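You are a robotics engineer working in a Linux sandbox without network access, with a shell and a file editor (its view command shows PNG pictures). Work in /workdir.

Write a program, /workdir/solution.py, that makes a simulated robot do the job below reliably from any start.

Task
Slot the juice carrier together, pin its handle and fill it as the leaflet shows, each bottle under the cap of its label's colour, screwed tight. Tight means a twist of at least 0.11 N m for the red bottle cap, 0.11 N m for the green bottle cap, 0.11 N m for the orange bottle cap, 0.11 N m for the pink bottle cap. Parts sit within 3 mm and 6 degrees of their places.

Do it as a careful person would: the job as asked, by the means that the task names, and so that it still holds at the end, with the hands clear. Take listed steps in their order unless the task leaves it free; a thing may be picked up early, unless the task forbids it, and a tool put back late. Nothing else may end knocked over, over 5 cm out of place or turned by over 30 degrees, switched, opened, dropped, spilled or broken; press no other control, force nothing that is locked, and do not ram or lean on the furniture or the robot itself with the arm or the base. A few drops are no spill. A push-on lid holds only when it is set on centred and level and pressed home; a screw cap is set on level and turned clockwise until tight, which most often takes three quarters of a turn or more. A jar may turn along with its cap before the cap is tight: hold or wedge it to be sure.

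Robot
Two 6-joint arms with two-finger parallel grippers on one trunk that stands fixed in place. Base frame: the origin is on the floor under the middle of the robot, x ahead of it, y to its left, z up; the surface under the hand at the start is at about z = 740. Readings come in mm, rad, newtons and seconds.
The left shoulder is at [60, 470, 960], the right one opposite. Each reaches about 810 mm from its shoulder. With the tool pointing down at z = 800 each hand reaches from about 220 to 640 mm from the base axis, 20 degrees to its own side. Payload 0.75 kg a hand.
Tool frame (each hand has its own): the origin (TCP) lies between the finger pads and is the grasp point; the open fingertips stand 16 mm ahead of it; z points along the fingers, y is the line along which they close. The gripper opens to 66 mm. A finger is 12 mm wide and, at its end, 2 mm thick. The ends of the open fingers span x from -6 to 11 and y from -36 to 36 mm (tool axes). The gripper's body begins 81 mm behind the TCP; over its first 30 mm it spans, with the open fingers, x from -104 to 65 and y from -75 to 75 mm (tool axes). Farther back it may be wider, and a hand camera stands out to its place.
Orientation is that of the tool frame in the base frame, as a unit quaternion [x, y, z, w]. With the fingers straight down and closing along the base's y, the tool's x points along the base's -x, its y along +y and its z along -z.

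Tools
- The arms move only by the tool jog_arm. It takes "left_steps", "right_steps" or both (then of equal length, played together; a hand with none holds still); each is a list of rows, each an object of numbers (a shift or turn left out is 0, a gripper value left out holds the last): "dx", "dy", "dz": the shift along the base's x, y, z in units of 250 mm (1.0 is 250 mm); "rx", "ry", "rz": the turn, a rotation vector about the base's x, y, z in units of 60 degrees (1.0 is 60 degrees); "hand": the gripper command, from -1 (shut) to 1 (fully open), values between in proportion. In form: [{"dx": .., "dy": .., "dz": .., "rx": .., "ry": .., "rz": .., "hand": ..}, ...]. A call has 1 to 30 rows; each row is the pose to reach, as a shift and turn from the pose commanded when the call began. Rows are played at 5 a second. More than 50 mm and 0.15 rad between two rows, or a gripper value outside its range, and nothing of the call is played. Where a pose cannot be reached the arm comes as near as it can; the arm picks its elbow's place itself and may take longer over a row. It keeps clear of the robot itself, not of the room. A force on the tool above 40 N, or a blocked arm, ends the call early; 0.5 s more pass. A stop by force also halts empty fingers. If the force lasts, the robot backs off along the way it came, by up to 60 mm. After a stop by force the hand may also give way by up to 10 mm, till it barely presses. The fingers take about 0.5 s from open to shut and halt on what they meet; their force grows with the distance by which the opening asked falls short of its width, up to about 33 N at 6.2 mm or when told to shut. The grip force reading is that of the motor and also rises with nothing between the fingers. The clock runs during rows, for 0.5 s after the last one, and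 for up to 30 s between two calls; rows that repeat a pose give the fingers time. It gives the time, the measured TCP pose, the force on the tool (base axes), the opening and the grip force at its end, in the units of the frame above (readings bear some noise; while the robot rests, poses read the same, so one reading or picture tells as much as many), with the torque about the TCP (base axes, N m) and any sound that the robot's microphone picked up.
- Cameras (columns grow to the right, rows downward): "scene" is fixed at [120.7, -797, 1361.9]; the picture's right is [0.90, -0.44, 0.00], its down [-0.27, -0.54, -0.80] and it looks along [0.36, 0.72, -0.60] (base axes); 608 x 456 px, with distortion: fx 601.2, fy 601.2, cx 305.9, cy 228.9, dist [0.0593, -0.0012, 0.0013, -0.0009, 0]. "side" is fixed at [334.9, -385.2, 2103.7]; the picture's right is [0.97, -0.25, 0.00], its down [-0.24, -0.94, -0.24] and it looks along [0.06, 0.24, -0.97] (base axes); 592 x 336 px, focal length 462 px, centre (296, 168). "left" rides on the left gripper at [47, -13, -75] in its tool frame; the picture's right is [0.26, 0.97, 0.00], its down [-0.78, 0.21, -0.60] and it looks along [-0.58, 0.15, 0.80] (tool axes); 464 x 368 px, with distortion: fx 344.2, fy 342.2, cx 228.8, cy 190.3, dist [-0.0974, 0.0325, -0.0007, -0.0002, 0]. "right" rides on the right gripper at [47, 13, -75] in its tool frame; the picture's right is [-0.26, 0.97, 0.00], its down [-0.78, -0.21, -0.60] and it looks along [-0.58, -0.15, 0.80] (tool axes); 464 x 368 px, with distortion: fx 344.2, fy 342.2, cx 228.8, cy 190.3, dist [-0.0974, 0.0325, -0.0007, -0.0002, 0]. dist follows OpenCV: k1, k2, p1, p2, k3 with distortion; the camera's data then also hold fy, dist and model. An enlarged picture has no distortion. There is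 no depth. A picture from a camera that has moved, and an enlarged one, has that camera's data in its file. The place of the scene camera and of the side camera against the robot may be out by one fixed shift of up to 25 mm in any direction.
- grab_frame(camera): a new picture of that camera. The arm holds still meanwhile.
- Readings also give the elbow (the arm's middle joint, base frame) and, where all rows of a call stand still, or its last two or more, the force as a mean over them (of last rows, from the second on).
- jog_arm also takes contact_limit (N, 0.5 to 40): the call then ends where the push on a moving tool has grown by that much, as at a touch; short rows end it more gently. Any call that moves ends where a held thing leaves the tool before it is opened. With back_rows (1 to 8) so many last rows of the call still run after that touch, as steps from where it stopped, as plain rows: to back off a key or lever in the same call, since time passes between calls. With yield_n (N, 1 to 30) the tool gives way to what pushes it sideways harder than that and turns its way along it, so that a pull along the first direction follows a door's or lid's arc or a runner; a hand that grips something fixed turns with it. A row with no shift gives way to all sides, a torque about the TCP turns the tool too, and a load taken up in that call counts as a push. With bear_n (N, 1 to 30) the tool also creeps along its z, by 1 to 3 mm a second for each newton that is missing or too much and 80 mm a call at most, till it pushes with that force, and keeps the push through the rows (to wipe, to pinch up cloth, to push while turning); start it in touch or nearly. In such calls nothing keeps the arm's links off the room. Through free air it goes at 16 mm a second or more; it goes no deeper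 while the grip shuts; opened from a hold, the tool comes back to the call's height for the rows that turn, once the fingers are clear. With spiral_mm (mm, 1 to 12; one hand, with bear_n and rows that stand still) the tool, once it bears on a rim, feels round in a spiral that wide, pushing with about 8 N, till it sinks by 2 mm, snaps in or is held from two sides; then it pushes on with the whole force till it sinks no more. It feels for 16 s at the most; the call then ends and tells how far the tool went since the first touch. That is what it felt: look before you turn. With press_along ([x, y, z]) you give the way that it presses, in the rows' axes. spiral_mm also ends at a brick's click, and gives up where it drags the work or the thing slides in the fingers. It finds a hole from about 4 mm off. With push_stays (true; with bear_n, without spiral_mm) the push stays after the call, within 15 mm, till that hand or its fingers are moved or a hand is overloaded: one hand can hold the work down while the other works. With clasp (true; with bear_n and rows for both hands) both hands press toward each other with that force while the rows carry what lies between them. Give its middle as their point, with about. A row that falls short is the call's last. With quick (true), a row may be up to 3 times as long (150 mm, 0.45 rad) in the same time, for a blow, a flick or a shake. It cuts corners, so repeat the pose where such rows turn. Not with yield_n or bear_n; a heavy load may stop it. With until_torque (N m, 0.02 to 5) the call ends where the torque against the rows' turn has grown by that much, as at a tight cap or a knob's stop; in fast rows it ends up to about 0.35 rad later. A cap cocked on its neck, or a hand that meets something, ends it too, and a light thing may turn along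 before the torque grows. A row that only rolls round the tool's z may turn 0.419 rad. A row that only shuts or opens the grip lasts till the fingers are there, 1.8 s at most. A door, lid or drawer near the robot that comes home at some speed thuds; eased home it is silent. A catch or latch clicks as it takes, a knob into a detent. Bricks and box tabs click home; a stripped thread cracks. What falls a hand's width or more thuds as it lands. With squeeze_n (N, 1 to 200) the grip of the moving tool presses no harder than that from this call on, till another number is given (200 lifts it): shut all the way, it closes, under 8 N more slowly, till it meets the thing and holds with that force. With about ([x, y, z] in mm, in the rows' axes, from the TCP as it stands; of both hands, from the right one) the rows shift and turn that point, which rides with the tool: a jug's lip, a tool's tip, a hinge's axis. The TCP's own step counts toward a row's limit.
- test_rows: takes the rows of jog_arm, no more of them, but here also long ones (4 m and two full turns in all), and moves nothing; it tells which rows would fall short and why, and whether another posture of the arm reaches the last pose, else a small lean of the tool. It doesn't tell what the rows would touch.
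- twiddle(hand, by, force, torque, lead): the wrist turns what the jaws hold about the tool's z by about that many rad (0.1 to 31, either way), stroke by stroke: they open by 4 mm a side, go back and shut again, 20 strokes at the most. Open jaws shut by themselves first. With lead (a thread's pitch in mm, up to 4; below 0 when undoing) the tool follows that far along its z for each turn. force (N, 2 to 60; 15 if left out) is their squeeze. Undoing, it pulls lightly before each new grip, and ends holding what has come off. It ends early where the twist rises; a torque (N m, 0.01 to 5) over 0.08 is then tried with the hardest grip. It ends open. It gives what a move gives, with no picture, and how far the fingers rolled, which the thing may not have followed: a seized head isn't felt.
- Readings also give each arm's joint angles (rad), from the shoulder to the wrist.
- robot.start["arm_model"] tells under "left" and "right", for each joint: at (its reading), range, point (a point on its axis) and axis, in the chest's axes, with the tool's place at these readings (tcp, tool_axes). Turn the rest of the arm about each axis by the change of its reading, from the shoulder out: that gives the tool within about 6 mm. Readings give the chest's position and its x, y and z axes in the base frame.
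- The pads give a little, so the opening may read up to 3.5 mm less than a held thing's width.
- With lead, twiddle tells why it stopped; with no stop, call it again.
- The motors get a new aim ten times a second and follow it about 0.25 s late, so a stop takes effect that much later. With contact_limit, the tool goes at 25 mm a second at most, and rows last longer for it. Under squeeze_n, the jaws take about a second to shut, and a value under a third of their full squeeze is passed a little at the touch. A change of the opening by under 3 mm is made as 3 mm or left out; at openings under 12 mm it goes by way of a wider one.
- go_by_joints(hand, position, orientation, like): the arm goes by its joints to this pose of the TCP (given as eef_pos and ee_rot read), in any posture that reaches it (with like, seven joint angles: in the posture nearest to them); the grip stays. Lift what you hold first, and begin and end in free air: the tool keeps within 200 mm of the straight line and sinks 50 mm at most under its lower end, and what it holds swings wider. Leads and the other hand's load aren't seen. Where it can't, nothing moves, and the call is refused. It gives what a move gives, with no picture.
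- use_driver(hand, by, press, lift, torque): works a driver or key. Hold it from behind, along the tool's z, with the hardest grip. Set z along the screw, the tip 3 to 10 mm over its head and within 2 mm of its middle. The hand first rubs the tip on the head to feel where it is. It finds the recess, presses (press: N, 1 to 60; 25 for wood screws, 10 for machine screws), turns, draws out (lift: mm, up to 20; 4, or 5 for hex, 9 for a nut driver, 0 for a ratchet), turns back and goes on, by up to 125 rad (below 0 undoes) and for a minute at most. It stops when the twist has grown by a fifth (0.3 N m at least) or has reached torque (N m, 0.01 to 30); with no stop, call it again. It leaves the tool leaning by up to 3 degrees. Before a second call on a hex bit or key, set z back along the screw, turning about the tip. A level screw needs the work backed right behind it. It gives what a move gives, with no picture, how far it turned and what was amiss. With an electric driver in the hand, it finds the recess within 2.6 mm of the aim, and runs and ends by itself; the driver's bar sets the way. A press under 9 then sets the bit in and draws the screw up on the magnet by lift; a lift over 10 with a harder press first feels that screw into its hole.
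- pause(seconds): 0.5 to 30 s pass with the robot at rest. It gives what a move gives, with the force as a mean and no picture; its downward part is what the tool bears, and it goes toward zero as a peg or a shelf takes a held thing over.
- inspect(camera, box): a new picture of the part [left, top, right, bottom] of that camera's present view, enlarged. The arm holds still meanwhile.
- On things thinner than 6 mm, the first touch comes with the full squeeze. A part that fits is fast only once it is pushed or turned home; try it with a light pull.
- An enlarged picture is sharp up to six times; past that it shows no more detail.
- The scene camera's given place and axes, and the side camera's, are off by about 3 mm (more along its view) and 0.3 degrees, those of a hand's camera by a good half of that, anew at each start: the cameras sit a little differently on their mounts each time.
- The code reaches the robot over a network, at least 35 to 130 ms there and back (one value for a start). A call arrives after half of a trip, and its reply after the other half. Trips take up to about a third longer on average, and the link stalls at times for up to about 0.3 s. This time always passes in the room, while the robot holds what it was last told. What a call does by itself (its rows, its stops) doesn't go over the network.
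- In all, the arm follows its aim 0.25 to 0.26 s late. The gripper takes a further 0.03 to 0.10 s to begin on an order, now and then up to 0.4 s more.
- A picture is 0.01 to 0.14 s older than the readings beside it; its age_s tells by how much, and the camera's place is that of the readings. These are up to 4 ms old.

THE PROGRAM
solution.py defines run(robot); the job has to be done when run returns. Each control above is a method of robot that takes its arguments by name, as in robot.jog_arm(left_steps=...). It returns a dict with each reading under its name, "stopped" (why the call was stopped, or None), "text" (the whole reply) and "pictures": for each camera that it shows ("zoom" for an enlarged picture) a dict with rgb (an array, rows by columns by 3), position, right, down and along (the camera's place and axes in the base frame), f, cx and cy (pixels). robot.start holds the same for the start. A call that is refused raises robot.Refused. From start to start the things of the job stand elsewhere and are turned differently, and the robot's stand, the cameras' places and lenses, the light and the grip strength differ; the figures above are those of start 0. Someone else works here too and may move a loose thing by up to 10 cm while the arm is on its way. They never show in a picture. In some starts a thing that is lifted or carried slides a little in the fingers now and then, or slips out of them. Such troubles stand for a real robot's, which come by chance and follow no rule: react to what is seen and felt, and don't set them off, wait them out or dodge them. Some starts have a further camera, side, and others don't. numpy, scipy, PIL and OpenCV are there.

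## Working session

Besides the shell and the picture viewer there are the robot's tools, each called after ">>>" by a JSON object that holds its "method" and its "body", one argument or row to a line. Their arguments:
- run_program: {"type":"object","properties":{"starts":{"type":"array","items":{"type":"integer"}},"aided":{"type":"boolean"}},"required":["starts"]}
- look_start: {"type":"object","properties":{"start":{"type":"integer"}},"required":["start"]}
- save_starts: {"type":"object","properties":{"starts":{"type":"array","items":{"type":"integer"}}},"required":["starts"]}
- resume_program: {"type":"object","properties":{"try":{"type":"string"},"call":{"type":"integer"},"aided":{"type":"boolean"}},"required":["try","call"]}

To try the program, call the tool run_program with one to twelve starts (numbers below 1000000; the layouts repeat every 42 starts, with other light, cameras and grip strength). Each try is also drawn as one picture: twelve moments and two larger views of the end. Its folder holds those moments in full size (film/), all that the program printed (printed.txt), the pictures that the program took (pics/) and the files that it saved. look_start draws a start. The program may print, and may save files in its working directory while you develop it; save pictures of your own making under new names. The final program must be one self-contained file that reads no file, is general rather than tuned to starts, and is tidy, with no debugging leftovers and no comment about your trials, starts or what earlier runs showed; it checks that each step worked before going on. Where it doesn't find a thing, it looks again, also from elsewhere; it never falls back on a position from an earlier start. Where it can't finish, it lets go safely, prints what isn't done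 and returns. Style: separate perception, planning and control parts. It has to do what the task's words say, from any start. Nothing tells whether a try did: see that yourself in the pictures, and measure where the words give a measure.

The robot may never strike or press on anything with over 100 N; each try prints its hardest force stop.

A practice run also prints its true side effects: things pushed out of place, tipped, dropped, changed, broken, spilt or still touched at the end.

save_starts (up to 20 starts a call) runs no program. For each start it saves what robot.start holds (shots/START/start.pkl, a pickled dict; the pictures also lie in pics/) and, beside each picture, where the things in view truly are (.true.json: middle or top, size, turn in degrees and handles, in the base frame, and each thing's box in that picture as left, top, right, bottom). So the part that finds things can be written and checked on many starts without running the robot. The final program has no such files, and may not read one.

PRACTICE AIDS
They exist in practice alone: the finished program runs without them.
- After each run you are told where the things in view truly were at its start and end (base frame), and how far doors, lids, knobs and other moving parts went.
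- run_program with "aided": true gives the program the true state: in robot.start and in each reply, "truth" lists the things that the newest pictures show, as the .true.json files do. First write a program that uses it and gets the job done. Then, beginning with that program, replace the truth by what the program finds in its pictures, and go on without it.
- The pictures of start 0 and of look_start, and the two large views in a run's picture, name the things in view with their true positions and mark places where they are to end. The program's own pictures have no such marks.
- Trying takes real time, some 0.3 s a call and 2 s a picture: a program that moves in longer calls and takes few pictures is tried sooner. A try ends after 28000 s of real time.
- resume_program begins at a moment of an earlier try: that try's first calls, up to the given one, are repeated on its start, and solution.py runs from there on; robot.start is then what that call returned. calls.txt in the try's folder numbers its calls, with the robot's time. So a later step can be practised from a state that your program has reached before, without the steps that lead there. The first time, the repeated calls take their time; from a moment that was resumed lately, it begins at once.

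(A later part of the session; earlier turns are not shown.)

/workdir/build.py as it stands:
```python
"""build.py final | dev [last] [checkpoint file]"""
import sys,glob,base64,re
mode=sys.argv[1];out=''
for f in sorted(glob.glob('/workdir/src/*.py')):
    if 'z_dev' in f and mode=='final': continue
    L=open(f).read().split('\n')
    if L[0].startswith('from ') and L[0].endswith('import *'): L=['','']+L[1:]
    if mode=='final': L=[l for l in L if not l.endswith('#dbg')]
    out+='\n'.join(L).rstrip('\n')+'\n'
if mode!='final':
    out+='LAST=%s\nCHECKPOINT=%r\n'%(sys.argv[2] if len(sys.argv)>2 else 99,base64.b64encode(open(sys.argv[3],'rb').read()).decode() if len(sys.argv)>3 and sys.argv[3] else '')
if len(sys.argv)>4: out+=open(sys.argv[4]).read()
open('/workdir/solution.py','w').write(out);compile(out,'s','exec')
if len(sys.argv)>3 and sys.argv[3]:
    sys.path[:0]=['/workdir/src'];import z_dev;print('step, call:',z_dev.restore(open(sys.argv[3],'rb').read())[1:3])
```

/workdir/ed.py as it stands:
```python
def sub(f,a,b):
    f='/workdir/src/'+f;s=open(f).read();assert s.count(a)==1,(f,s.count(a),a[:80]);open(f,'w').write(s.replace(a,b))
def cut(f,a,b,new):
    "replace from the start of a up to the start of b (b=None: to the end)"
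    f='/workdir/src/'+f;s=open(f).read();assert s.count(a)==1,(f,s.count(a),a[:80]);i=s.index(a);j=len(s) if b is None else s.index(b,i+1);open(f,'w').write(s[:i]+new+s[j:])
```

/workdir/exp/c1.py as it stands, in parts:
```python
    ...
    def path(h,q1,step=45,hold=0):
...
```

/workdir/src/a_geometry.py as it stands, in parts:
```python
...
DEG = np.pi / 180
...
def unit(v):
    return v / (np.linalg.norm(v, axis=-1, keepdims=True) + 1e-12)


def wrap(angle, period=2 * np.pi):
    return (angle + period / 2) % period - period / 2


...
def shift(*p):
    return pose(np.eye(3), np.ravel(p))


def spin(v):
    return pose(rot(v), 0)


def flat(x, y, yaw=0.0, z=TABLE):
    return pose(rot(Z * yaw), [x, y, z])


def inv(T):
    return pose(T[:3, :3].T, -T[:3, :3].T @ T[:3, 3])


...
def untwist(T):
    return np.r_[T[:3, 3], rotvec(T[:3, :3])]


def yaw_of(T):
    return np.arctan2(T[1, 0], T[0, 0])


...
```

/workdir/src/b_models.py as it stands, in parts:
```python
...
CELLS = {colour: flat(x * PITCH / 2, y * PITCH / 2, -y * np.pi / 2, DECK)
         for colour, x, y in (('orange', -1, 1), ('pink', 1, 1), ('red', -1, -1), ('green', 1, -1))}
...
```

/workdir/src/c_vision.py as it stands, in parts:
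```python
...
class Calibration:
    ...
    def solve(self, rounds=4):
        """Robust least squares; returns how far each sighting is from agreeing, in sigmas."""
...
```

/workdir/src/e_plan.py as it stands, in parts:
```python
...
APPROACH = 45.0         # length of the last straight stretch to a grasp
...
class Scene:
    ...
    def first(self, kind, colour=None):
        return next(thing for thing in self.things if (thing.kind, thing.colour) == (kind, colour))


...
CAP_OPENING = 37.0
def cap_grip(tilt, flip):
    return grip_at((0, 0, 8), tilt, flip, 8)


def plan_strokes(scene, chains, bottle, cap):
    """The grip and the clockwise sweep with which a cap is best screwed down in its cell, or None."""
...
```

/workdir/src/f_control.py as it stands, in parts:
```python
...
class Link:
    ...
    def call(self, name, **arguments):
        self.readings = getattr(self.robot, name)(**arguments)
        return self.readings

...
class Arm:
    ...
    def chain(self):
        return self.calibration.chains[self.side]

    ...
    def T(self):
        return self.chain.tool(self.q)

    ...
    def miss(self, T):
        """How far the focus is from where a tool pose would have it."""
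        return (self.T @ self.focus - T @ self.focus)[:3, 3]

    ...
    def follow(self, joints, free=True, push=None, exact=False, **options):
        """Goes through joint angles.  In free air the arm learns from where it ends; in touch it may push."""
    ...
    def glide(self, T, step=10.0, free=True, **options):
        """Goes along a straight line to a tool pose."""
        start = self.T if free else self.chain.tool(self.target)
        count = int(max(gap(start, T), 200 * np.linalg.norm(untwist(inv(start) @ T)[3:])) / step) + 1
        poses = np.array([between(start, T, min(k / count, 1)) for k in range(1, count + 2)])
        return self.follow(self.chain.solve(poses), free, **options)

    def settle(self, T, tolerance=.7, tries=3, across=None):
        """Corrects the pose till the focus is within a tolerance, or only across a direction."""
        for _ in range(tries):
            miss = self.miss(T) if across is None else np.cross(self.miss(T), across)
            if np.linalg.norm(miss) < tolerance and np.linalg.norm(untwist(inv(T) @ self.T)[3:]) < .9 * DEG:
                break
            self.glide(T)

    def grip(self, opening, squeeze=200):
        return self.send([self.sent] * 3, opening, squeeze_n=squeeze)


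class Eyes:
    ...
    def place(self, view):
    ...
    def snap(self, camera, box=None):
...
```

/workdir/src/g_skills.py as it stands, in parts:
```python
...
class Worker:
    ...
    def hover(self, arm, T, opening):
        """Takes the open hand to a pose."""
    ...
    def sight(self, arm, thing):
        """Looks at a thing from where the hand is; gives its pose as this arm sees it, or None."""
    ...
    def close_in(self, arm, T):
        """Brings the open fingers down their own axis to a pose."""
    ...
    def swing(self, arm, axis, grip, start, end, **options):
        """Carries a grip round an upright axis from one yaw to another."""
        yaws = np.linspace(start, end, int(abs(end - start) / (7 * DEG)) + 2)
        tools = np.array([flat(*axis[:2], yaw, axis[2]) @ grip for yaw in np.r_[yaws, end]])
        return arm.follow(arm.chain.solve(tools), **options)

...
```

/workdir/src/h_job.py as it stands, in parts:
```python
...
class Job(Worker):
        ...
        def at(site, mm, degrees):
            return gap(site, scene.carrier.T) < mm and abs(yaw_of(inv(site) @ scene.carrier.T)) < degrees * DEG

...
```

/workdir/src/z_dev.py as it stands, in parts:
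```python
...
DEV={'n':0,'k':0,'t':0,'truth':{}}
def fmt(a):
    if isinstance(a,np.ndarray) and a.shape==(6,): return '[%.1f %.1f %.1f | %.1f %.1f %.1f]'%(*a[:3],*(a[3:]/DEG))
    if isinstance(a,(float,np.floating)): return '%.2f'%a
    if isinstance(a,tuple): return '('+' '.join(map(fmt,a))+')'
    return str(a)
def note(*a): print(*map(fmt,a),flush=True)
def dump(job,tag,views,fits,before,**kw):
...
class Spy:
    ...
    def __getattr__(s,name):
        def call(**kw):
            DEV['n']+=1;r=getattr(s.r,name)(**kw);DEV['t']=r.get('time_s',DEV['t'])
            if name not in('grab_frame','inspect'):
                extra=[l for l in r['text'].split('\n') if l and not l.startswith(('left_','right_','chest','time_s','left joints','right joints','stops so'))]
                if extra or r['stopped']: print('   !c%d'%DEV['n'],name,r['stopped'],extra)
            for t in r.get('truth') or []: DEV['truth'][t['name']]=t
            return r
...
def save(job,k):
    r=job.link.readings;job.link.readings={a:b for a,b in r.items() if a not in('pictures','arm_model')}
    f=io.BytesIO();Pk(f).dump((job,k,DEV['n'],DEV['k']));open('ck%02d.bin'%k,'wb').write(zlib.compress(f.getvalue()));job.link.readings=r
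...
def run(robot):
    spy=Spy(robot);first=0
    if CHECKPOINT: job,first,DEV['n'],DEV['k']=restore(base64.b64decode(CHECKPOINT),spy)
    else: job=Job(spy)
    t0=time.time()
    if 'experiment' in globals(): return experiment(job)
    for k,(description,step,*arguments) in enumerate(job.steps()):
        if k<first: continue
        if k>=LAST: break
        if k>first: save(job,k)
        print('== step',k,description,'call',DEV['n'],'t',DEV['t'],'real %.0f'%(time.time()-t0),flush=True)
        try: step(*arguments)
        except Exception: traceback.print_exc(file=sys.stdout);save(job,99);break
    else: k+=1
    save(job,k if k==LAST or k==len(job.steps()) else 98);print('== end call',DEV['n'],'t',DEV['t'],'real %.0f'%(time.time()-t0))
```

```bash
cd /workdir; cat > exp/cap2.py <<'E'
def tr(name):
    t=[v for k,v in DEV['truth'].items() if name in k];return t[0] if t else None
def experiment(job):
    sc=job.scene;bottle,cap=sc.first('bottle','orange'),sc.first('cap','orange')
    plan=plan_strokes(sc,job.chains,bottle,cap)
    arm=job.arms[plan.side];axis=cap.T[:3,3].copy()
    tool=lambda yaw: flat(*axis[:2],yaw,axis[2])@plan.grip
    job.hover(arm,tool(plan.start)@shift(0,0,-APPROACH),42)
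    seen=job.sight(arm,cap);axis=seen[:3,3].copy()
    job.close_in(arm,tool(plan.start))
    def truth(tag):
        job.eyes.snap(arm.side);c,b,f=tr('orange bottle cap'),tr('orange juice'),tr('floor')
        note(tag,'cap',c['centre'],c['yaw'],'bottle',b['centre'],b['yaw'],b['tilt'],'rel',wrap(c['yaw']-b['yaw'],360),f['centre'],f['yaw'])
    for k in range(12):
        arm.grip(0)
        st=job.swing(arm,axis,plan.grip,plan.start,plan.start-plan.sweep,free=False,push=-Z*8,until_torque=.08)
        y=plan.start+wrap(yaw_of(arm.T@inv(plan.grip))-plan.start)
        arm.follow([arm.target]*2,False)
        arm.grip(CAP_OPENING)
        job.swing(arm,axis,plan.grip,y,plan.start)
        truth('%d %s'%(k,st))
        axis[2]-=.33
    job.plan,job.axis=plan,axis;save(job,50)
    mid=plan.start-plan.sweep/2;inward=unit((sc.carrier.T[:3,3]-axis)*[1,1,0])
    for P,F in((3,0),(10,0),(8,4),(8,7),(8,10)):
        for th in (.03,.05,.08,.11,.14,.18,.22):
            arm.glide(tool(mid+10*DEG));arm.settle(tool(mid+10*DEG),.8,2)
            arm.grip(0);push=-Z*P+inward*F;at=axis+inward*(6 if F else 0)
            arm.follow(arm.chain.solve(np.array([flat(*at[:2],mid+10*DEG,at[2])@plan.grip]*3)),False,push)
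            ys=np.linspace(mid+10*DEG,mid-12*DEG,10)
            st=arm.follow(arm.chain.solve(np.array([flat(*at[:2],y,at[2])@plan.grip for y in ys])),False,push,exact=True,until_torque=th)
            r=job.link.readings;C=arm.T@inv(plan.grip);y=mid+wrap(yaw_of(C)-mid)
            note('  ',P,F,th,bool(st),(y-mid)/DEG,C[:3,3]-axis,np.array(r[arm.side+'_ft_force']),'Mtool %.3f'%(np.array(r[arm.side+'_moment'])@arm.T[:3,2]))
            arm.glide(tool(y),3,free=False);arm.grip(CAP_OPENING)
            truth('     ')
            if not st: break
E
python - <<'E'
import sys;sys.path[:0]=['/workdir']
from ed import *
sub('z_dev.py',"def note(*a): print(*map(fmt,a),flush=True)","def note(*a): log(*map(fmt,a))\ndef log(*a,**k):\n    with open('log.txt','a') as f: print(*a,file=f)")
sub('z_dev.py',"print('   !c%d'","log('   !c%d'")
sub('z_dev.py',"print('== step'","log('== step'")
sub('z_dev.py',"traceback.print_exc(file=sys.stdout);save","log(traceback.format_exc());print('FAILED',description,traceback.format_exc().split('\\n')[-2]);save")
E
python build.py dev 99 runs/017_start21/ck99.bin exp/cap2.py
```

```text
step, call: (99, 852)
```

>>> {"method": "resume_program", "body": {
  "try": "017_start21",
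  "call": 852,
  "aided": true
}}

```text
start 21: the program ran to its end; ended at 1371 s after 142 calls; force stops 0; side effects: none; picture: runs/021_start21/film.png
truly, at the start (base frame, mm): carrier floor middle [393.0, -103.0, 762.0], turned -93.0 degrees; cross board middle [295.0, 147.0, 775.0], turned -93.0 degrees; cross board middle [329.0, 145.0, 775.0], turned -93.0 degrees; cross board middle [363.0, 144.0, 775.0], turned -93.0 degrees; side board middle [397.0, 142.0, 770.0], turned -93.0 degrees; side board middle [431.0, 141.0, 770.0], turned -93.0 degrees; handle board middle [465.0, 139.0, 814.0], turned -93.0 degrees; locking pin middle [381.0, -278.0, 748.0], turned 166.0 degrees; locking pin middle [488.0, -267.0, 748.0], turned 117.0 degrees; pomegranate juice bottle middle [322.0, -299.0, 788.0], turned 113.0 degrees; apple juice bottle middle [510.0, -127.0, 788.0], turned 99.0 degrees; orange juice bottle middle [593.0, -74.0, 788.0], turned -58.0 degrees; raspberry juice bottle middle [594.0, -157.0, 788.0], turned -146.0 degrees; red bottle cap middle [262.0, -3.0, 747.0], turned -23.0 degrees; green bottle cap middle [251.0, -221.0, 747.0], turned 54.0 degrees; orange bottle cap middle [487.0, -406.0, 747.0], turned -176.0 degrees
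truly, at the end (base frame, mm): carrier floor middle [362.0, -132.0, 762.0], turned -124.0 degrees; cross board middle [391.0, -89.0, 778.0], turned 146.0 degrees; cross board middle [362.0, -132.0, 778.0], turned 146.0 degrees; cross board middle [333.0, -175.0, 778.0], turned 146.0 degrees; side board middle [319.0, -103.0, 782.0], turned -124.0 degrees; side board middle [406.0, -161.0, 782.0], turned -124.0 degrees; handle board middle [362.0, -133.0, 826.0], turned -124.0 degrees; locking pin middle [308.0, -197.0, 771.0], turned -123.0 degrees; locking pin middle [401.0, -57.0, 771.0], turned -121.0 degrees; pomegranate juice bottle middle [356.0, -96.0, 805.0], turned 170.0 degrees; apple juice bottle middle [326.0, -139.0, 805.0], turned 21.0 degrees; orange juice bottle middle [404.0, -125.0, 805.0], turned -120.0 degrees; raspberry juice bottle middle [369.0, -166.0, 805.0], turned -23.0 degrees; red bottle cap middle [262.0, -3.0, 747.0], turned -23.0 degrees; green bottle cap middle [251.0, -221.0, 747.0], turned 54.0 degrees; orange bottle cap middle [404.0, -125.0, 849.0], turned 121.0 degrees
```

```bash
cd /workdir; ls runs/021*; cut -c1-200 runs/021_start21/log.txt
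```

```text
calls.txt
ck50.bin
d077.jpg
film
film.png
log.txt
pics
printed.txt
solution.py
#77 c857 sight orange cap right+scene+side m0.92/170 [-3.1 1.4 1.2 | -0.5 -1.3 0.0] sd [0.5 0.2 0.5] colour 1
close_in miss [-0.5  1.7  2.6]
0 None cap [398.0, -125.0, 853.0] 16.00 bottle [398.0, -125.0, 805.0] 16.00 0 rel 0.00 [362.0, -132.0, 762.0] -124.00
1 None cap [397.0, -126.0, 852.0] -29.00 bottle [397.0, -126.0, 805.0] 15.00 0 rel -44.00 [362.0, -132.0, 762.0] -124.00
2 None cap [397.0, -125.0, 852.0] -75.00 bottle [397.0, -125.0, 805.0] 13.00 0 rel -88.00 [362.0, -132.0, 762.0] -124.00
3 None cap [397.0, -124.0, 852.0] -120.00 bottle [397.0, -124.0, 805.0] 12.00 0 rel -132.00 [362.0, -132.0, 762.0] -124.00
4 None cap [397.0, -123.0, 851.0] -165.00 bottle [397.0, -123.0, 805.0] 11.00 0 rel -176.00 [362.0, -132.0, 762.0] -124.00
5 None cap [398.0, -122.0, 851.0] 150.00 bottle [398.0, -122.0, 805.0] 10.00 0 rel 140.00 [362.0, -132.0, 762.0] -124.00
6 None cap [399.0, -123.0, 850.0] 104.00 bottle [399.0, -123.0, 805.0] 9.00 0 rel 95.00 [362.0, -132.0, 762.0] -124.00
7 None cap [400.0, -125.0, 850.0] 59.00 bottle [400.0, -125.0, 805.0] 6.00 0 rel 53.00 [362.0, -132.0, 762.0] -124.00
8 None cap [399.0, -125.0, 850.0] 14.00 bottle [399.0, -125.0, 805.0] 4.00 0 rel 10.00 [362.0, -132.0, 762.0] -124.00
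9 None cap [398.0, -125.0, 849.0] -31.00 bottle [398.0, -125.0, 805.0] 2.00 0 rel -33.00 [362.0, -132.0, 762.0] -124.00
10 None cap [398.0, -124.0, 849.0] -77.00 bottle [398.0, -124.0, 805.0] 1.00 0 rel -78.00 [362.0, -132.0, 762.0] -124.00
11 None cap [398.0, -124.0, 849.0] -122.00 bottle [398.0, -124.0, 805.0] -10.00 0 rel -112.00 [362.0, -132.0, 762.0] -124.00
   3 0 0.03 False -11.16 [-0.7  2.   1.1] [11.6  9.2  0.2] Mtool -0.121
      cap [398.0, -122.0, 849.0] -144.00 bottle [398.0, -122.0, 805.0] -32.00 0 rel -112.00 [362.0, -132.0, 762.0] -124.00
   !c949 jog_arm stopped in row 4 (right hand): the torque grew by the amount asked; the commanded pose is now the measured one ['stopped in row 4 (right hand): the torque grew by the amount asked; th
   10 0 0.03 True 8.73 [-0.1 -0.   1.6] [-10.8  -8.   -0.9] Mtool 0.083
      cap [399.0, -122.0, 849.0] -145.00 bottle [399.0, -122.0, 805.0] -32.00 0 rel -113.00 [362.0, -132.0, 762.0] -124.00
   !c958 jog_arm stopped in row 5 (right hand): the torque grew by the amount asked; the commanded pose is now the measured one ['stopped in row 5 (right hand): the torque grew by the amount asked; th
   10 0 0.05 True 3.65 [-1.3 -2.8 -1.3] [-10.3  -7.5   0. ] Mtool 0.073
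      cap [401.0, -121.0, 849.0] -151.00 bottle [401.0, -121.0, 805.0] -38.00 0 rel -113.00 [362.0, -132.0, 762.0] -124.00
   10 0 0.08 False -11.76 [ 1.7 -2.  -0.5] [9.9 6.5 9.5] Mtool -0.151
      cap [403.0, -126.0, 849.0] -173.00 bottle [403.0, -126.0, 805.0] -58.00 0 rel -115.00 [362.0, -132.0, 762.0] -124.00
   8 4 0.03 False -10.57 [-7.1 -2.6 -0.6] [13.2  9.2  5.3] Mtool -0.304
      cap [402.0, -129.0, 849.0] 166.00 bottle [402.0, -129.0, 805.0] -78.00 0 rel -116.00 [362.0, -132.0, 762.0] -124.00
   8 7 0.03 False -10.47 [-10.4  -2.1  -0.5] [14.   9.5  6.5] Mtool -0.358
      cap [403.0, -126.0, 849.0] 143.00 bottle [403.0, -126.0, 805.0] -98.00 0 rel -119.00 [362.0, -132.0, 762.0] -124.00
   8 10 0.03 False -9.50 [-15.3  -0.3   0. ] [13.2 10.   8. ] Mtool -0.391
      cap [404.0, -125.0, 849.0] 121.00 bottle [404.0, -125.0, 805.0] -120.00 0 rel -119.00 [362.0, -132.0, 762.0] -124.00
```

```bash
cd /workdir; cat > exp/cap3.py <<'E'
def tr(name):
    t=[v for k,v in DEV['truth'].items() if name in k];return t[0] if t else None
def experiment(job):
    sc=job.scene;bottle,cap=sc.first('bottle','orange'),sc.first('cap','orange')
    plan=job.plan;arm=job.arms[plan.side];C=sc.carrier.T;place=CELLS['orange'];cell=C@place
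    h=job.axis[2]-cell[2,3];grip=cap_grip(16,int(plan.grip[1,1]<0));note('h',h,wrap(plan.start-yaw_of(cell))/DEG)
    outy=C[:3,1]*np.sign(place[1,3]);outx=C[:3,0]*np.sign(place[0,3])
    def truth(tag):
        job.eyes.snap(arm.side);c,b,f=tr('orange bottle cap'),tr('orange juice'),tr('floor')
        note(tag,'cap',c['centre'],c['yaw'],'bottle',b['centre'],b['yaw'],b['tilt'],'rel',wrap(c['yaw']-b['yaw'],360),f['centre'][:2],f['yaw'])
    def tool(d,a,yaw):
        p=cell[:3,3]+25*Z
        return shift(p)@spin(np.cross(Z,d)*a*DEG)@shift(-p)@cell@flat(0,0,yaw*DEG,h)@grip
    def mt():
        ms=[np.array(job.link.readings[arm.side+'_moment'])@arm.T[:3,2]]
        for _ in range(2): ms.append(np.array(job.link.call('pause',seconds=.5)[arm.side+'_moment'])@arm.T[:3,2])
        return ' '.join('%.3f'%m for m in ms)
    for name,d,a,F,P in(('y',outy,9,4,5),('d',unit(outx+outy),12.7,3,5),('d',unit(outx+outy),12.7,6,5),('x',outx,9,5,5)):
        note('==',name,F,P)
        arm.glide(tool(d,0,-14));arm.settle(tool(d,0,-14),.8,2);arm.grip(0);push=F*d-P*Z
        arm.follow(arm.chain.solve(np.array([tool(d,a*s,-14) for s in(.25,.5,.75,1)])),False,-P*Z)
        arm.follow([arm.target]*2,False,push)
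        note('  miss',arm.miss(tool(d,a,-14))@d,untwist(inv(tool(d,a,-14))@arm.T));truth('  wedged')
        arm.follow(arm.chain.solve(np.array([tool(d,a,y) for y in np.linspace(-14,14,8)])),False,push,exact=True);truth('  back '+mt())
        for y in np.arange(10,-27,-4):
            arm.follow(arm.chain.solve(np.array([tool(d,a,y+2),tool(d,a,y)])),False,push,exact=True)
            truth('  %d %s %s'%(y,mt(),fmt(untwist(inv(tool(d,a,y))@arm.T))))
        arm.follow(arm.chain.solve(np.array([tool(d,a*s,y) for s in(1,.75,.5,.25,0,0)])),False);arm.grip(CAP_OPENING);truth('  end')
E
python build.py dev 99 runs/021_start21/ck50.bin exp/cap3.py
```

```text
step, call: (50, 936)
```

```bash
cd /workdir; ls; ls src exp; wc -l src/*; cat exp/cap3.py
```

```text
build.py
cal12.pkl
dbg.py
e1.py
ed.py
exp
lay.py
lay2.py
ld.py
mont.py
old
out.sh
pics
runs
shots
show.py
solution.py
src
start0
t1.py
t10.py
t11.py
t2.py
t3.py
t4.py
t5.py
t6.py
t7.py
t8.py
t9.py
v
exp:
arm.py
base.py
body.py
c1.py
cap1.py
cap2.py
cap3.py
e1.py
e2.py
e3.py
e4.py
e5.py
e6.py
vis.py
x1.py

src:
a_geometry.py
b_models.py
c_vision.py
d_find.py
e_plan.py
f_control.py
g_skills.py
h_job.py
z_dev.py
   191 src/a_geometry.py
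   301 src/b_models.py
   318 src/c_vision.py
   238 src/d_find.py
   584 src/e_plan.py
   226 src/f_control.py
   354 src/g_skills.py
   332 src/h_job.py
    65 src/z_dev.py
  2609 total
def tr(name):
    t=[v for k,v in DEV['truth'].items() if name in k];return t[0] if t else None
def experiment(job):
    sc=job.scene;bottle,cap=sc.first('bottle','orange'),sc.first('cap','orange')
    plan=job.plan;arm=job.arms[plan.side];C=sc.carrier.T;place=CELLS['orange'];cell=C@place
    h=job.axis[2]-cell[2,3];grip=cap_grip(16,int(plan.grip[1,1]<0));note('h',h,wrap(plan.start-yaw_of(cell))/DEG)
    outy=C[:3,1]*np.sign(place[1,3]);outx=C[:3,0]*np.sign(place[0,3])
    def truth(tag):
        job.eyes.snap(arm.side);c,b,f=tr('orange bottle cap'),tr('orange juice'),tr('floor')
        note(tag,'cap',c['centre'],c['yaw'],'bottle',b['centre'],b['yaw'],b['tilt'],'rel',wrap(c['yaw']-b['yaw'],360),f['centre'][:2],f['yaw'])
    def tool(d,a,yaw):
        p=cell[:3,3]+25*Z
        return shift(p)@spin(np.cross(Z,d)*a*DEG)@shift(-p)@cell@flat(0,0,yaw*DEG,h)@grip
    def mt():
        ms=[np.array(job.link.readings[arm.side+'_moment'])@arm.T[:3,2]]
        for _ in range(2): ms.append(np.array(job.link.call('pause',seconds=.5)[arm.side+'_moment'])@arm.T[:3,2])
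        return ' '.join('%.3f'%m for m in ms)
    for name,d,a,F,P in(('y',outy,9,4,5),('d',unit(outx+outy),12.7,3,5),('d',unit(outx+outy),12.7,6,5),('x',outx,9,5,5)):
        note('==',name,F,P)
        arm.glide(tool(d,0,-14));arm.settle(tool(d,0,-14),.8,2);arm.grip(0);push=F*d-P*Z
        arm.follow(arm.chain.solve(np.array([tool(d,a*s,-14) for s in(.25,.5,.75,1)])),False,-P*Z)
        arm.follow([arm.target]*2,False,push)
        note('  miss',arm.miss(tool(d,a,-14))@d,untwist(inv(tool(d,a,-14))@arm.T));truth('  wedged')
        arm.follow(arm.chain.solve(np.array([tool(d,a,y) for y in np.linspace(-14,14,8)])),False,push,exact=True);truth('  back '+mt())
        for y in np.arange(10,-27,-4):
            arm.follow(arm.chain.solve(np.array([tool(d,a,y+2),tool(d,a,y)])),False,push,exact=True)
            truth('  %d %s %s'%(y,mt(),fmt(untwist(inv(tool(d,a,y))@arm.T))))
        arm.follow(arm.chain.solve(np.array([tool(d,a*s,y) for s in(1,.75,.5,.25,0,0)])),False);arm.grip(CAP_OPENING);truth('  end')
```

>>> {"method": "resume_program", "body": {
  "try": "021_start21",
  "call": 936,
  "aided": true
}}

```text
start 21: the program ran to its end; ended at 1484 s after 211 calls; force stops 0; side effects: ca handle is still touched; picture: runs/022_start21/film.png
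truly, at the start (base frame, mm): carrier floor middle [393.0, -103.0, 762.0], turned -93.0 degrees; cross board middle [295.0, 147.0, 775.0], turned -93.0 degrees; cross board middle [329.0, 145.0, 775.0], turned -93.0 degrees; cross board middle [363.0, 144.0, 775.0], turned -93.0 degrees; side board middle [397.0, 142.0, 770.0], turned -93.0 degrees; side board middle [431.0, 141.0, 770.0], turned -93.0 degrees; handle board middle [465.0, 139.0, 814.0], turned -93.0 degrees; locking pin middle [381.0, -278.0, 748.0], turned 166.0 degrees; locking pin middle [488.0, -267.0, 748.0], turned 117.0 degrees; pomegranate juice bottle middle [322.0, -299.0, 788.0], turned 113.0 degrees; apple juice bottle middle [510.0, -127.0, 788.0], turned 99.0 degrees; orange juice bottle middle [593.0, -74.0, 788.0], turned -58.0 degrees; raspberry juice bottle middle [594.0, -157.0, 788.0], turned -146.0 degrees; red bottle cap middle [262.0, -3.0, 747.0], turned -23.0 degrees; green bottle cap middle [251.0, -221.0, 747.0], turned 54.0 degrees; orange bottle cap middle [487.0, -406.0, 747.0], turned -176.0 degrees
truly, at the end (base frame, mm): carrier floor middle [363.0, -131.0, 762.0], turned -124.0 degrees; cross board middle [392.0, -88.0, 778.0], turned 146.0 degrees; cross board middle [363.0, -131.0, 778.0], turned 146.0 degrees; cross board middle [334.0, -174.0, 778.0], turned 146.0 degrees; side board middle [320.0, -102.0, 782.0], turned -124.0 degrees; side board middle [407.0, -160.0, 782.0], turned -124.0 degrees; handle board middle [362.0, -130.0, 826.0], turned -124.0 degrees; locking pin middle [309.0, -196.0, 771.0], turned -122.0 degrees; locking pin middle [402.0, -56.0, 771.0], turned -122.0 degrees; pomegranate juice bottle middle [357.0, -96.0, 805.0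], turned 170.0 degrees; apple juice bottle middle [327.0, -138.0, 805.0], turned 21.0 degrees; orange juice bottle middle [397.0, -122.0, 805.0], turned -58.0 degrees; raspberry juice bottle middle [369.0, -165.0, 805.0], turned -22.0 degrees; red bottle cap middle [262.0, -3.0, 747.0], turned -23.0 degrees; green bottle cap middle [251.0, -221.0, 747.0], turned 54.0 degrees; orange bottle cap middle [397.0, -122.0, 849.0], turned -171.0 degrees
```

```bash
cd /workdir; cat runs/022_start21/log.txt | cut -c1-220
```

```text
h 87.14 23.95
== y 4 5
  miss 1.97 [0.8 -1.0 -2.5 | -0.1 -0.0 0.3]
  wedged cap [409.0, -130.0, 850.0] -123.00 bottle [403.0, -127.0, 807.0] -11.00 9 rel -112.00 [362.0, -132.0] -124.00
  back 0.086 0.087 0.050 cap [409.0, -130.0, 850.0] -94.00 bottle [403.0, -127.0, 807.0] -9.00 8 rel -85.00 [363.0, -132.0] -124.00
  10 -0.075 -0.072 -0.059 [0.2 -0.3 -2.5 | 0.1 0.9 -0.4] cap [408.0, -130.0, 850.0] -98.00 bottle [403.0, -127.0, 807.0] -10.00 8 rel -88.00 [363.0, -132.0] -124.00
  6 -0.092 -0.059 -0.059 [0.2 -0.2 -2.5 | 0.1 1.0 -0.8] cap [408.0, -130.0, 850.0] -102.00 bottle [403.0, -127.0, 807.0] -11.00 8 rel -91.00 [363.0, -132.0] -124.00
  2 -0.095 -0.109 -0.058 [0.3 -0.5 -2.5 | 0.2 0.9 -0.4] cap [409.0, -130.0, 850.0] -106.00 bottle [403.0, -127.0, 807.0] -12.00 8 rel -94.00 [363.0, -132.0] -124.00
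  -2 -0.014 -0.046 -0.060 [0.7 -0.8 -2.9 | 0.2 0.9 -0.4] cap [409.0, -130.0, 850.0] -110.00 bottle [403.0, -127.0, 807.0] -13.00 8 rel -97.00 [363.0, -132.0] -124.00
  -6 -0.086 -0.028 -0.087 [0.7 -1.1 -2.7 | 0.3 0.9 -0.4] cap [409.0, -130.0, 850.0] -114.00 bottle [403.0, -127.0, 807.0] -14.00 8 rel -100.00 [363.0, -132.0] -124.00
  -10 -0.110 -0.095 -0.074 [0.7 -1.0 -2.8 | 0.3 0.8 -0.6] cap [409.0, -130.0, 850.0] -118.00 bottle [404.0, -127.0, 807.0] -15.00 9 rel -103.00 [363.0, -132.0] -124.00
  -14 -0.111 -0.062 -0.074 [0.9 -1.2 -2.7 | 0.3 0.7 -0.4] cap [409.0, -130.0, 850.0] -122.00 bottle [404.0, -127.0, 807.0] -16.00 9 rel -106.00 [363.0, -132.0] -124.00
  -18 -0.089 -0.031 -0.036 [1.0 -1.8 -2.9 | 0.3 0.7 -0.4] cap [410.0, -130.0, 850.0] -126.00 bottle [404.0, -127.0, 807.0] -18.00 9 rel -108.00 [363.0, -132.0] -124.00
  -22 -0.084 -0.062 -0.039 [1.1 -1.9 -2.8 | 0.5 0.7 -0.5] cap [410.0, -130.0, 850.0] -130.00 bottle [404.0, -127.0, 807.0] -20.00 9 rel -110.00 [363.0, -132.0] -124.00
  -26 -0.177 -0.106 -0.055 [1.2 -1.9 -3.0 | 0.3 0.6 -0.7] cap [410.0, -131.0, 850.0] -134.00 bottle [404.0, -127.0, 807.0] -23.00 9 rel -111.00 [363.0, -132.0] -124.00
  end cap [396.0, -124.0, 849.0] -135.00 bottle [396.0, -124.0, 805.0] -24.00 0 rel -111.00 [363.0, -132.0] -124.00
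== d 3 5
  miss 3.14 [1.0 -1.8 -3.4 | 0.5 -0.2 0.4]
  wedged cap [415.0, -120.0, 850.0] -134.00 bottle [406.0, -122.0, 807.0] -24.00 12 rel -110.00 [363.0, -132.0] -124.00
  back 0.087 0.066 0.031 cap [415.0, -121.0, 850.0] -106.00 bottle [406.0, -123.0, 807.0] -20.00 12 rel -86.00 [363.0, -132.0] -124.00
  10 -0.047 -0.022 0.008 [1.6 -0.7 -3.6 | 0.5 0.6 -0.2] cap [415.0, -121.0, 850.0] -110.00 bottle [406.0, -122.0, 807.0] -21.00 12 rel -89.00 [363.0, -132.0] -124.00
  6 -0.072 -0.043 -0.051 [1.4 -1.0 -3.6 | 0.4 0.7 -0.3] cap [415.0, -121.0, 850.0] -114.00 bottle [406.0, -122.0, 807.0] -22.00 12 rel -92.00 [363.0, -132.0] -124.00
  2 -0.075 -0.025 -0.068 [1.2 -0.6 -3.6 | 0.7 0.7 -0.1] cap [415.0, -121.0, 850.0] -118.00 bottle [406.0, -122.0, 807.0] -23.00 11 rel -95.00 [363.0, -132.0] -124.00
  -2 -0.037 -0.030 -0.041 [1.2 -1.2 -3.5 | 0.7 0.6 -0.1] cap [415.0, -120.0, 850.0] -122.00 bottle [406.0, -122.0, 807.0] -23.00 12 rel -99.00 [363.0, -132.0] -124.00
  -6 -0.048 -0.036 -0.009 [1.3 -1.5 -3.6 | 0.5 0.5 0.1] cap [415.0, -120.0, 850.0] -126.00 bottle [406.0, -122.0, 807.0] -24.00 12 rel -102.00 [363.0, -132.0] -124.00
  -10 -0.075 -0.019 -0.037 [1.6 -1.1 -3.6 | 0.7 0.4 -0.0] cap [415.0, -121.0, 850.0] -130.00 bottle [406.0, -123.0, 807.0] -25.00 12 rel -105.00 [363.0, -132.0] -124.00
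  -14 -0.021 -0.005 0.009 [1.4 -1.5 -3.6 | 0.5 0.3 -0.0] cap [415.0, -121.0, 850.0] -134.00 bottle [407.0, -122.0, 807.0] -25.00 12 rel -109.00 [363.0, -132.0] -124.00
  -18 -0.067 -0.024 0.006 [1.2 -1.4 -3.5 | 0.6 0.4 -0.4] cap [415.0, -121.0, 850.0] -138.00 bottle [406.0, -122.0, 807.0] -27.00 12 rel -111.00 [363.0, -132.0] -124.00
  -22 -0.119 -0.044 -0.026 [0.9 -1.8 -3.4 | 0.5 0.2 -0.0] cap [415.0, -120.0, 850.0] -142.00 bottle [406.0, -122.0, 807.0] -31.00 12 rel -111.00 [363.0, -132.0] -124.00
  -26 -0.090 0.014 0.022 [0.7 -1.4 -3.3 | 0.6 0.0 0.0] cap [415.0, -120.0, 850.0] -146.00 bottle [406.0, -122.0, 807.0] -35.00 12 rel -111.00 [363.0, -132.0] -124.00
  end cap [398.0, -123.0, 849.0] -146.00 bottle [398.0, -123.0, 805.0] -34.00 0 rel -112.00 [363.0, -132.0] -124.00
== d 6 5
  miss 3.25 [0.7 -2.0 -3.5 | 0.6 -0.1 0.3]
  wedged cap [416.0, -120.0, 850.0] -146.00 bottle [406.0, -122.0, 807.0] -35.00 13 rel -111.00 [363.0, -132.0] -124.00
  back 0.096 0.078 0.037 cap [416.0, -120.0, 850.0] -119.00 bottle [407.0, -122.0, 807.0] -31.00 13 rel -88.00 [363.0, -132.0] -124.00
  10 0.002 -0.019 -0.013 [1.7 -1.9 -4.2 | 0.6 0.9 0.0] cap [416.0, -120.0, 850.0] -122.00 bottle [407.0, -122.0, 807.0] -32.00 13 rel -90.00 [363.0, -132.0] -124.00
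  6 -0.005 -0.018 -0.018 [1.7 -2.0 -4.1 | 0.6 0.9 0.2] cap [416.0, -120.0, 850.0] -126.00 bottle [407.0, -122.0, 807.0] -32.00 13 rel -94.00 [363.0, -132.0] -124.00
  2 -0.020 -0.004 -0.016 [1.7 -1.8 -4.2 | 0.6 0.9 0.1] cap [416.0, -120.0, 850.0] -130.00 bottle [407.0, -122.0, 807.0] -33.00 13 rel -97.00 [363.0, -132.0] -124.00
  -2 -0.030 0.014 0.006 [1.8 -2.0 -3.7 | 0.7 0.6 -0.1] cap [416.0, -120.0, 850.0] -134.00 bottle [407.0, -122.0, 807.0] -33.00 13 rel -101.00 [363.0, -132.0] -124.00
  -6 -0.001 -0.052 -0.017 [1.6 -2.2 -3.7 | 0.7 0.8 -0.3] cap [416.0, -120.0, 850.0] -138.00 bottle [407.0, -122.0, 807.0] -33.00 13 rel -105.00 [363.0, -132.0] -124.00
  -10 -0.060 -0.050 -0.009 [1.5 -2.4 -3.7 | 0.8 0.5 0.1] cap [417.0, -120.0, 850.0] -142.00 bottle [407.0, -122.0, 807.0] -34.00 13 rel -108.00 [363.0, -132.0] -124.00
  -14 -0.040 0.007 -0.010 [1.2 -2.5 -3.6 | 0.7 0.6 -0.1] cap [417.0, -120.0, 850.0] -146.00 bottle [407.0, -122.0, 807.0] -36.00 13 rel -110.00 [363.0, -132.0] -124.00
  -18 -0.029 0.019 0.008 [0.9 -2.7 -3.4 | 0.9 0.6 0.3] cap [416.0, -120.0, 850.0] -151.00 bottle [407.0, -122.0, 807.0] -40.00 13 rel -111.00 [363.0, -132.0] -124.00
  -22 -0.066 0.002 0.024 [0.7 -2.7 -3.4 | 0.9 0.3 0.2] cap [416.0, -120.0, 850.0] -155.00 bottle [407.0, -121.0, 807.0] -44.00 13 rel -111.00 [363.0, -132.0] -124.00
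  -26 -0.084 0.001 0.027 [0.5 -3.1 -3.4 | 0.8 0.3 0.1] cap [417.0, -120.0, 850.0] -159.00 bottle [407.0, -121.0, 807.0] -48.00 13 rel -111.00 [363.0, -132.0] -124.00
  end cap [396.0, -123.0, 849.0] -159.00 bottle [396.0, -123.0, 805.0] -47.00 0 rel -112.00 [363.0, -132.0] -124.00
== x 5 5
  miss 1.71 [0.1 -1.6 -1.6 | 0.6 -0.1 0.5]
  wedged cap [404.0, -112.0, 850.0] -160.00 bottle [401.0, -117.0, 807.0] -47.00 8 rel -113.00 [363.0, -132.0] -124.00
  back 0.050 0.066 0.059 cap [406.0, -113.0, 850.0] -132.00 bottle [402.0, -119.0, 807.0] -40.00 8 rel -92.00 [363.0, -132.0] -124.00
  10 -0.013 -0.003 0.013 [1.7 -2.1 -2.7 | 0.7 0.2 0.2] cap [405.0, -113.0, 850.0] -135.00 bottle [401.0, -118.0, 807.0] -44.00 9 rel -91.00 [363.0, -132.0] -124.00
  6 -0.001 -0.058 -0.020 [0.6 -2.6 -2.2 | 0.8 0.2 0.4] cap [405.0, -112.0, 850.0] -140.00 bottle [401.0, -117.0, 807.0] -47.00 8 rel -93.00 [363.0, -131.0] -124.00
  2 -0.027 0.032 0.022 [-0.1 -2.4 -1.9 | 0.9 0.1 0.4] cap [404.0, -112.0, 850.0] -144.00 bottle [400.0, -117.0, 807.0] -50.00 8 rel -94.00 [363.0, -131.0] -124.00
  -2 -0.006 -0.037 0.006 [-0.3 -2.1 -1.9 | 0.8 -0.0 0.4] cap [404.0, -112.0, 850.0] -148.00 bottle [400.0, -117.0, 807.0] -51.00 8 rel -97.00 [363.0, -131.0] -124.00
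  -6 -0.072 -0.022 -0.003 [-0.3 -2.2 -1.8 | 0.7 -0.0 0.1] cap [404.0, -112.0, 850.0] -151.00 bottle [400.0, -117.0, 807.0] -52.00 8 rel -99.00 [363.0, -131.0] -124.00
  -10 -0.024 -0.021 -0.035 [-0.6 -2.1 -1.8 | 0.8 -0.1 0.2] cap [404.0, -111.0, 850.0] -156.00 bottle [400.0, -116.0, 807.0] -53.00 8 rel -103.00 [363.0, -131.0] -124.00
  -14 -0.060 -0.003 -0.029 [-0.6 -2.0 -1.7 | 0.9 -0.3 0.3] cap [404.0, -111.0, 850.0] -160.00 bottle [400.0, -116.0, 807.0] -54.00 8 rel -106.00 [363.0, -131.0] -124.00
  -18 -0.049 -0.014 0.003 [-0.8 -2.2 -1.7 | 0.6 -0.3 0.3] cap [405.0, -111.0, 850.0] -164.00 bottle [401.0, -116.0, 807.0] -54.00 9 rel -110.00 [363.0, -131.0] -124.00
  -22 -0.057 -0.041 -0.039 [-0.9 -2.2 -1.7 | 0.4 -0.4 0.5] cap [405.0, -111.0, 850.0] -168.00 bottle [401.0, -116.0, 807.0] -56.00 9 rel -112.00 [363.0, -131.0] -124.00
  -26 -0.123 -0.031 -0.003 [-1.2 -2.1 -1.5 | 0.5 -0.5 0.3] cap [405.0, -111.0, 850.0] -172.00 bottle [401.0, -116.0, 807.0] -59.00 8 rel -113.00 [363.0, -131.0] -124.00
  end cap [397.0, -122.0, 849.0] -171.00 bottle [397.0, -122.0, 805.0] -58.00 0 rel -113.00 [363.0, -131.0] -124.00
```

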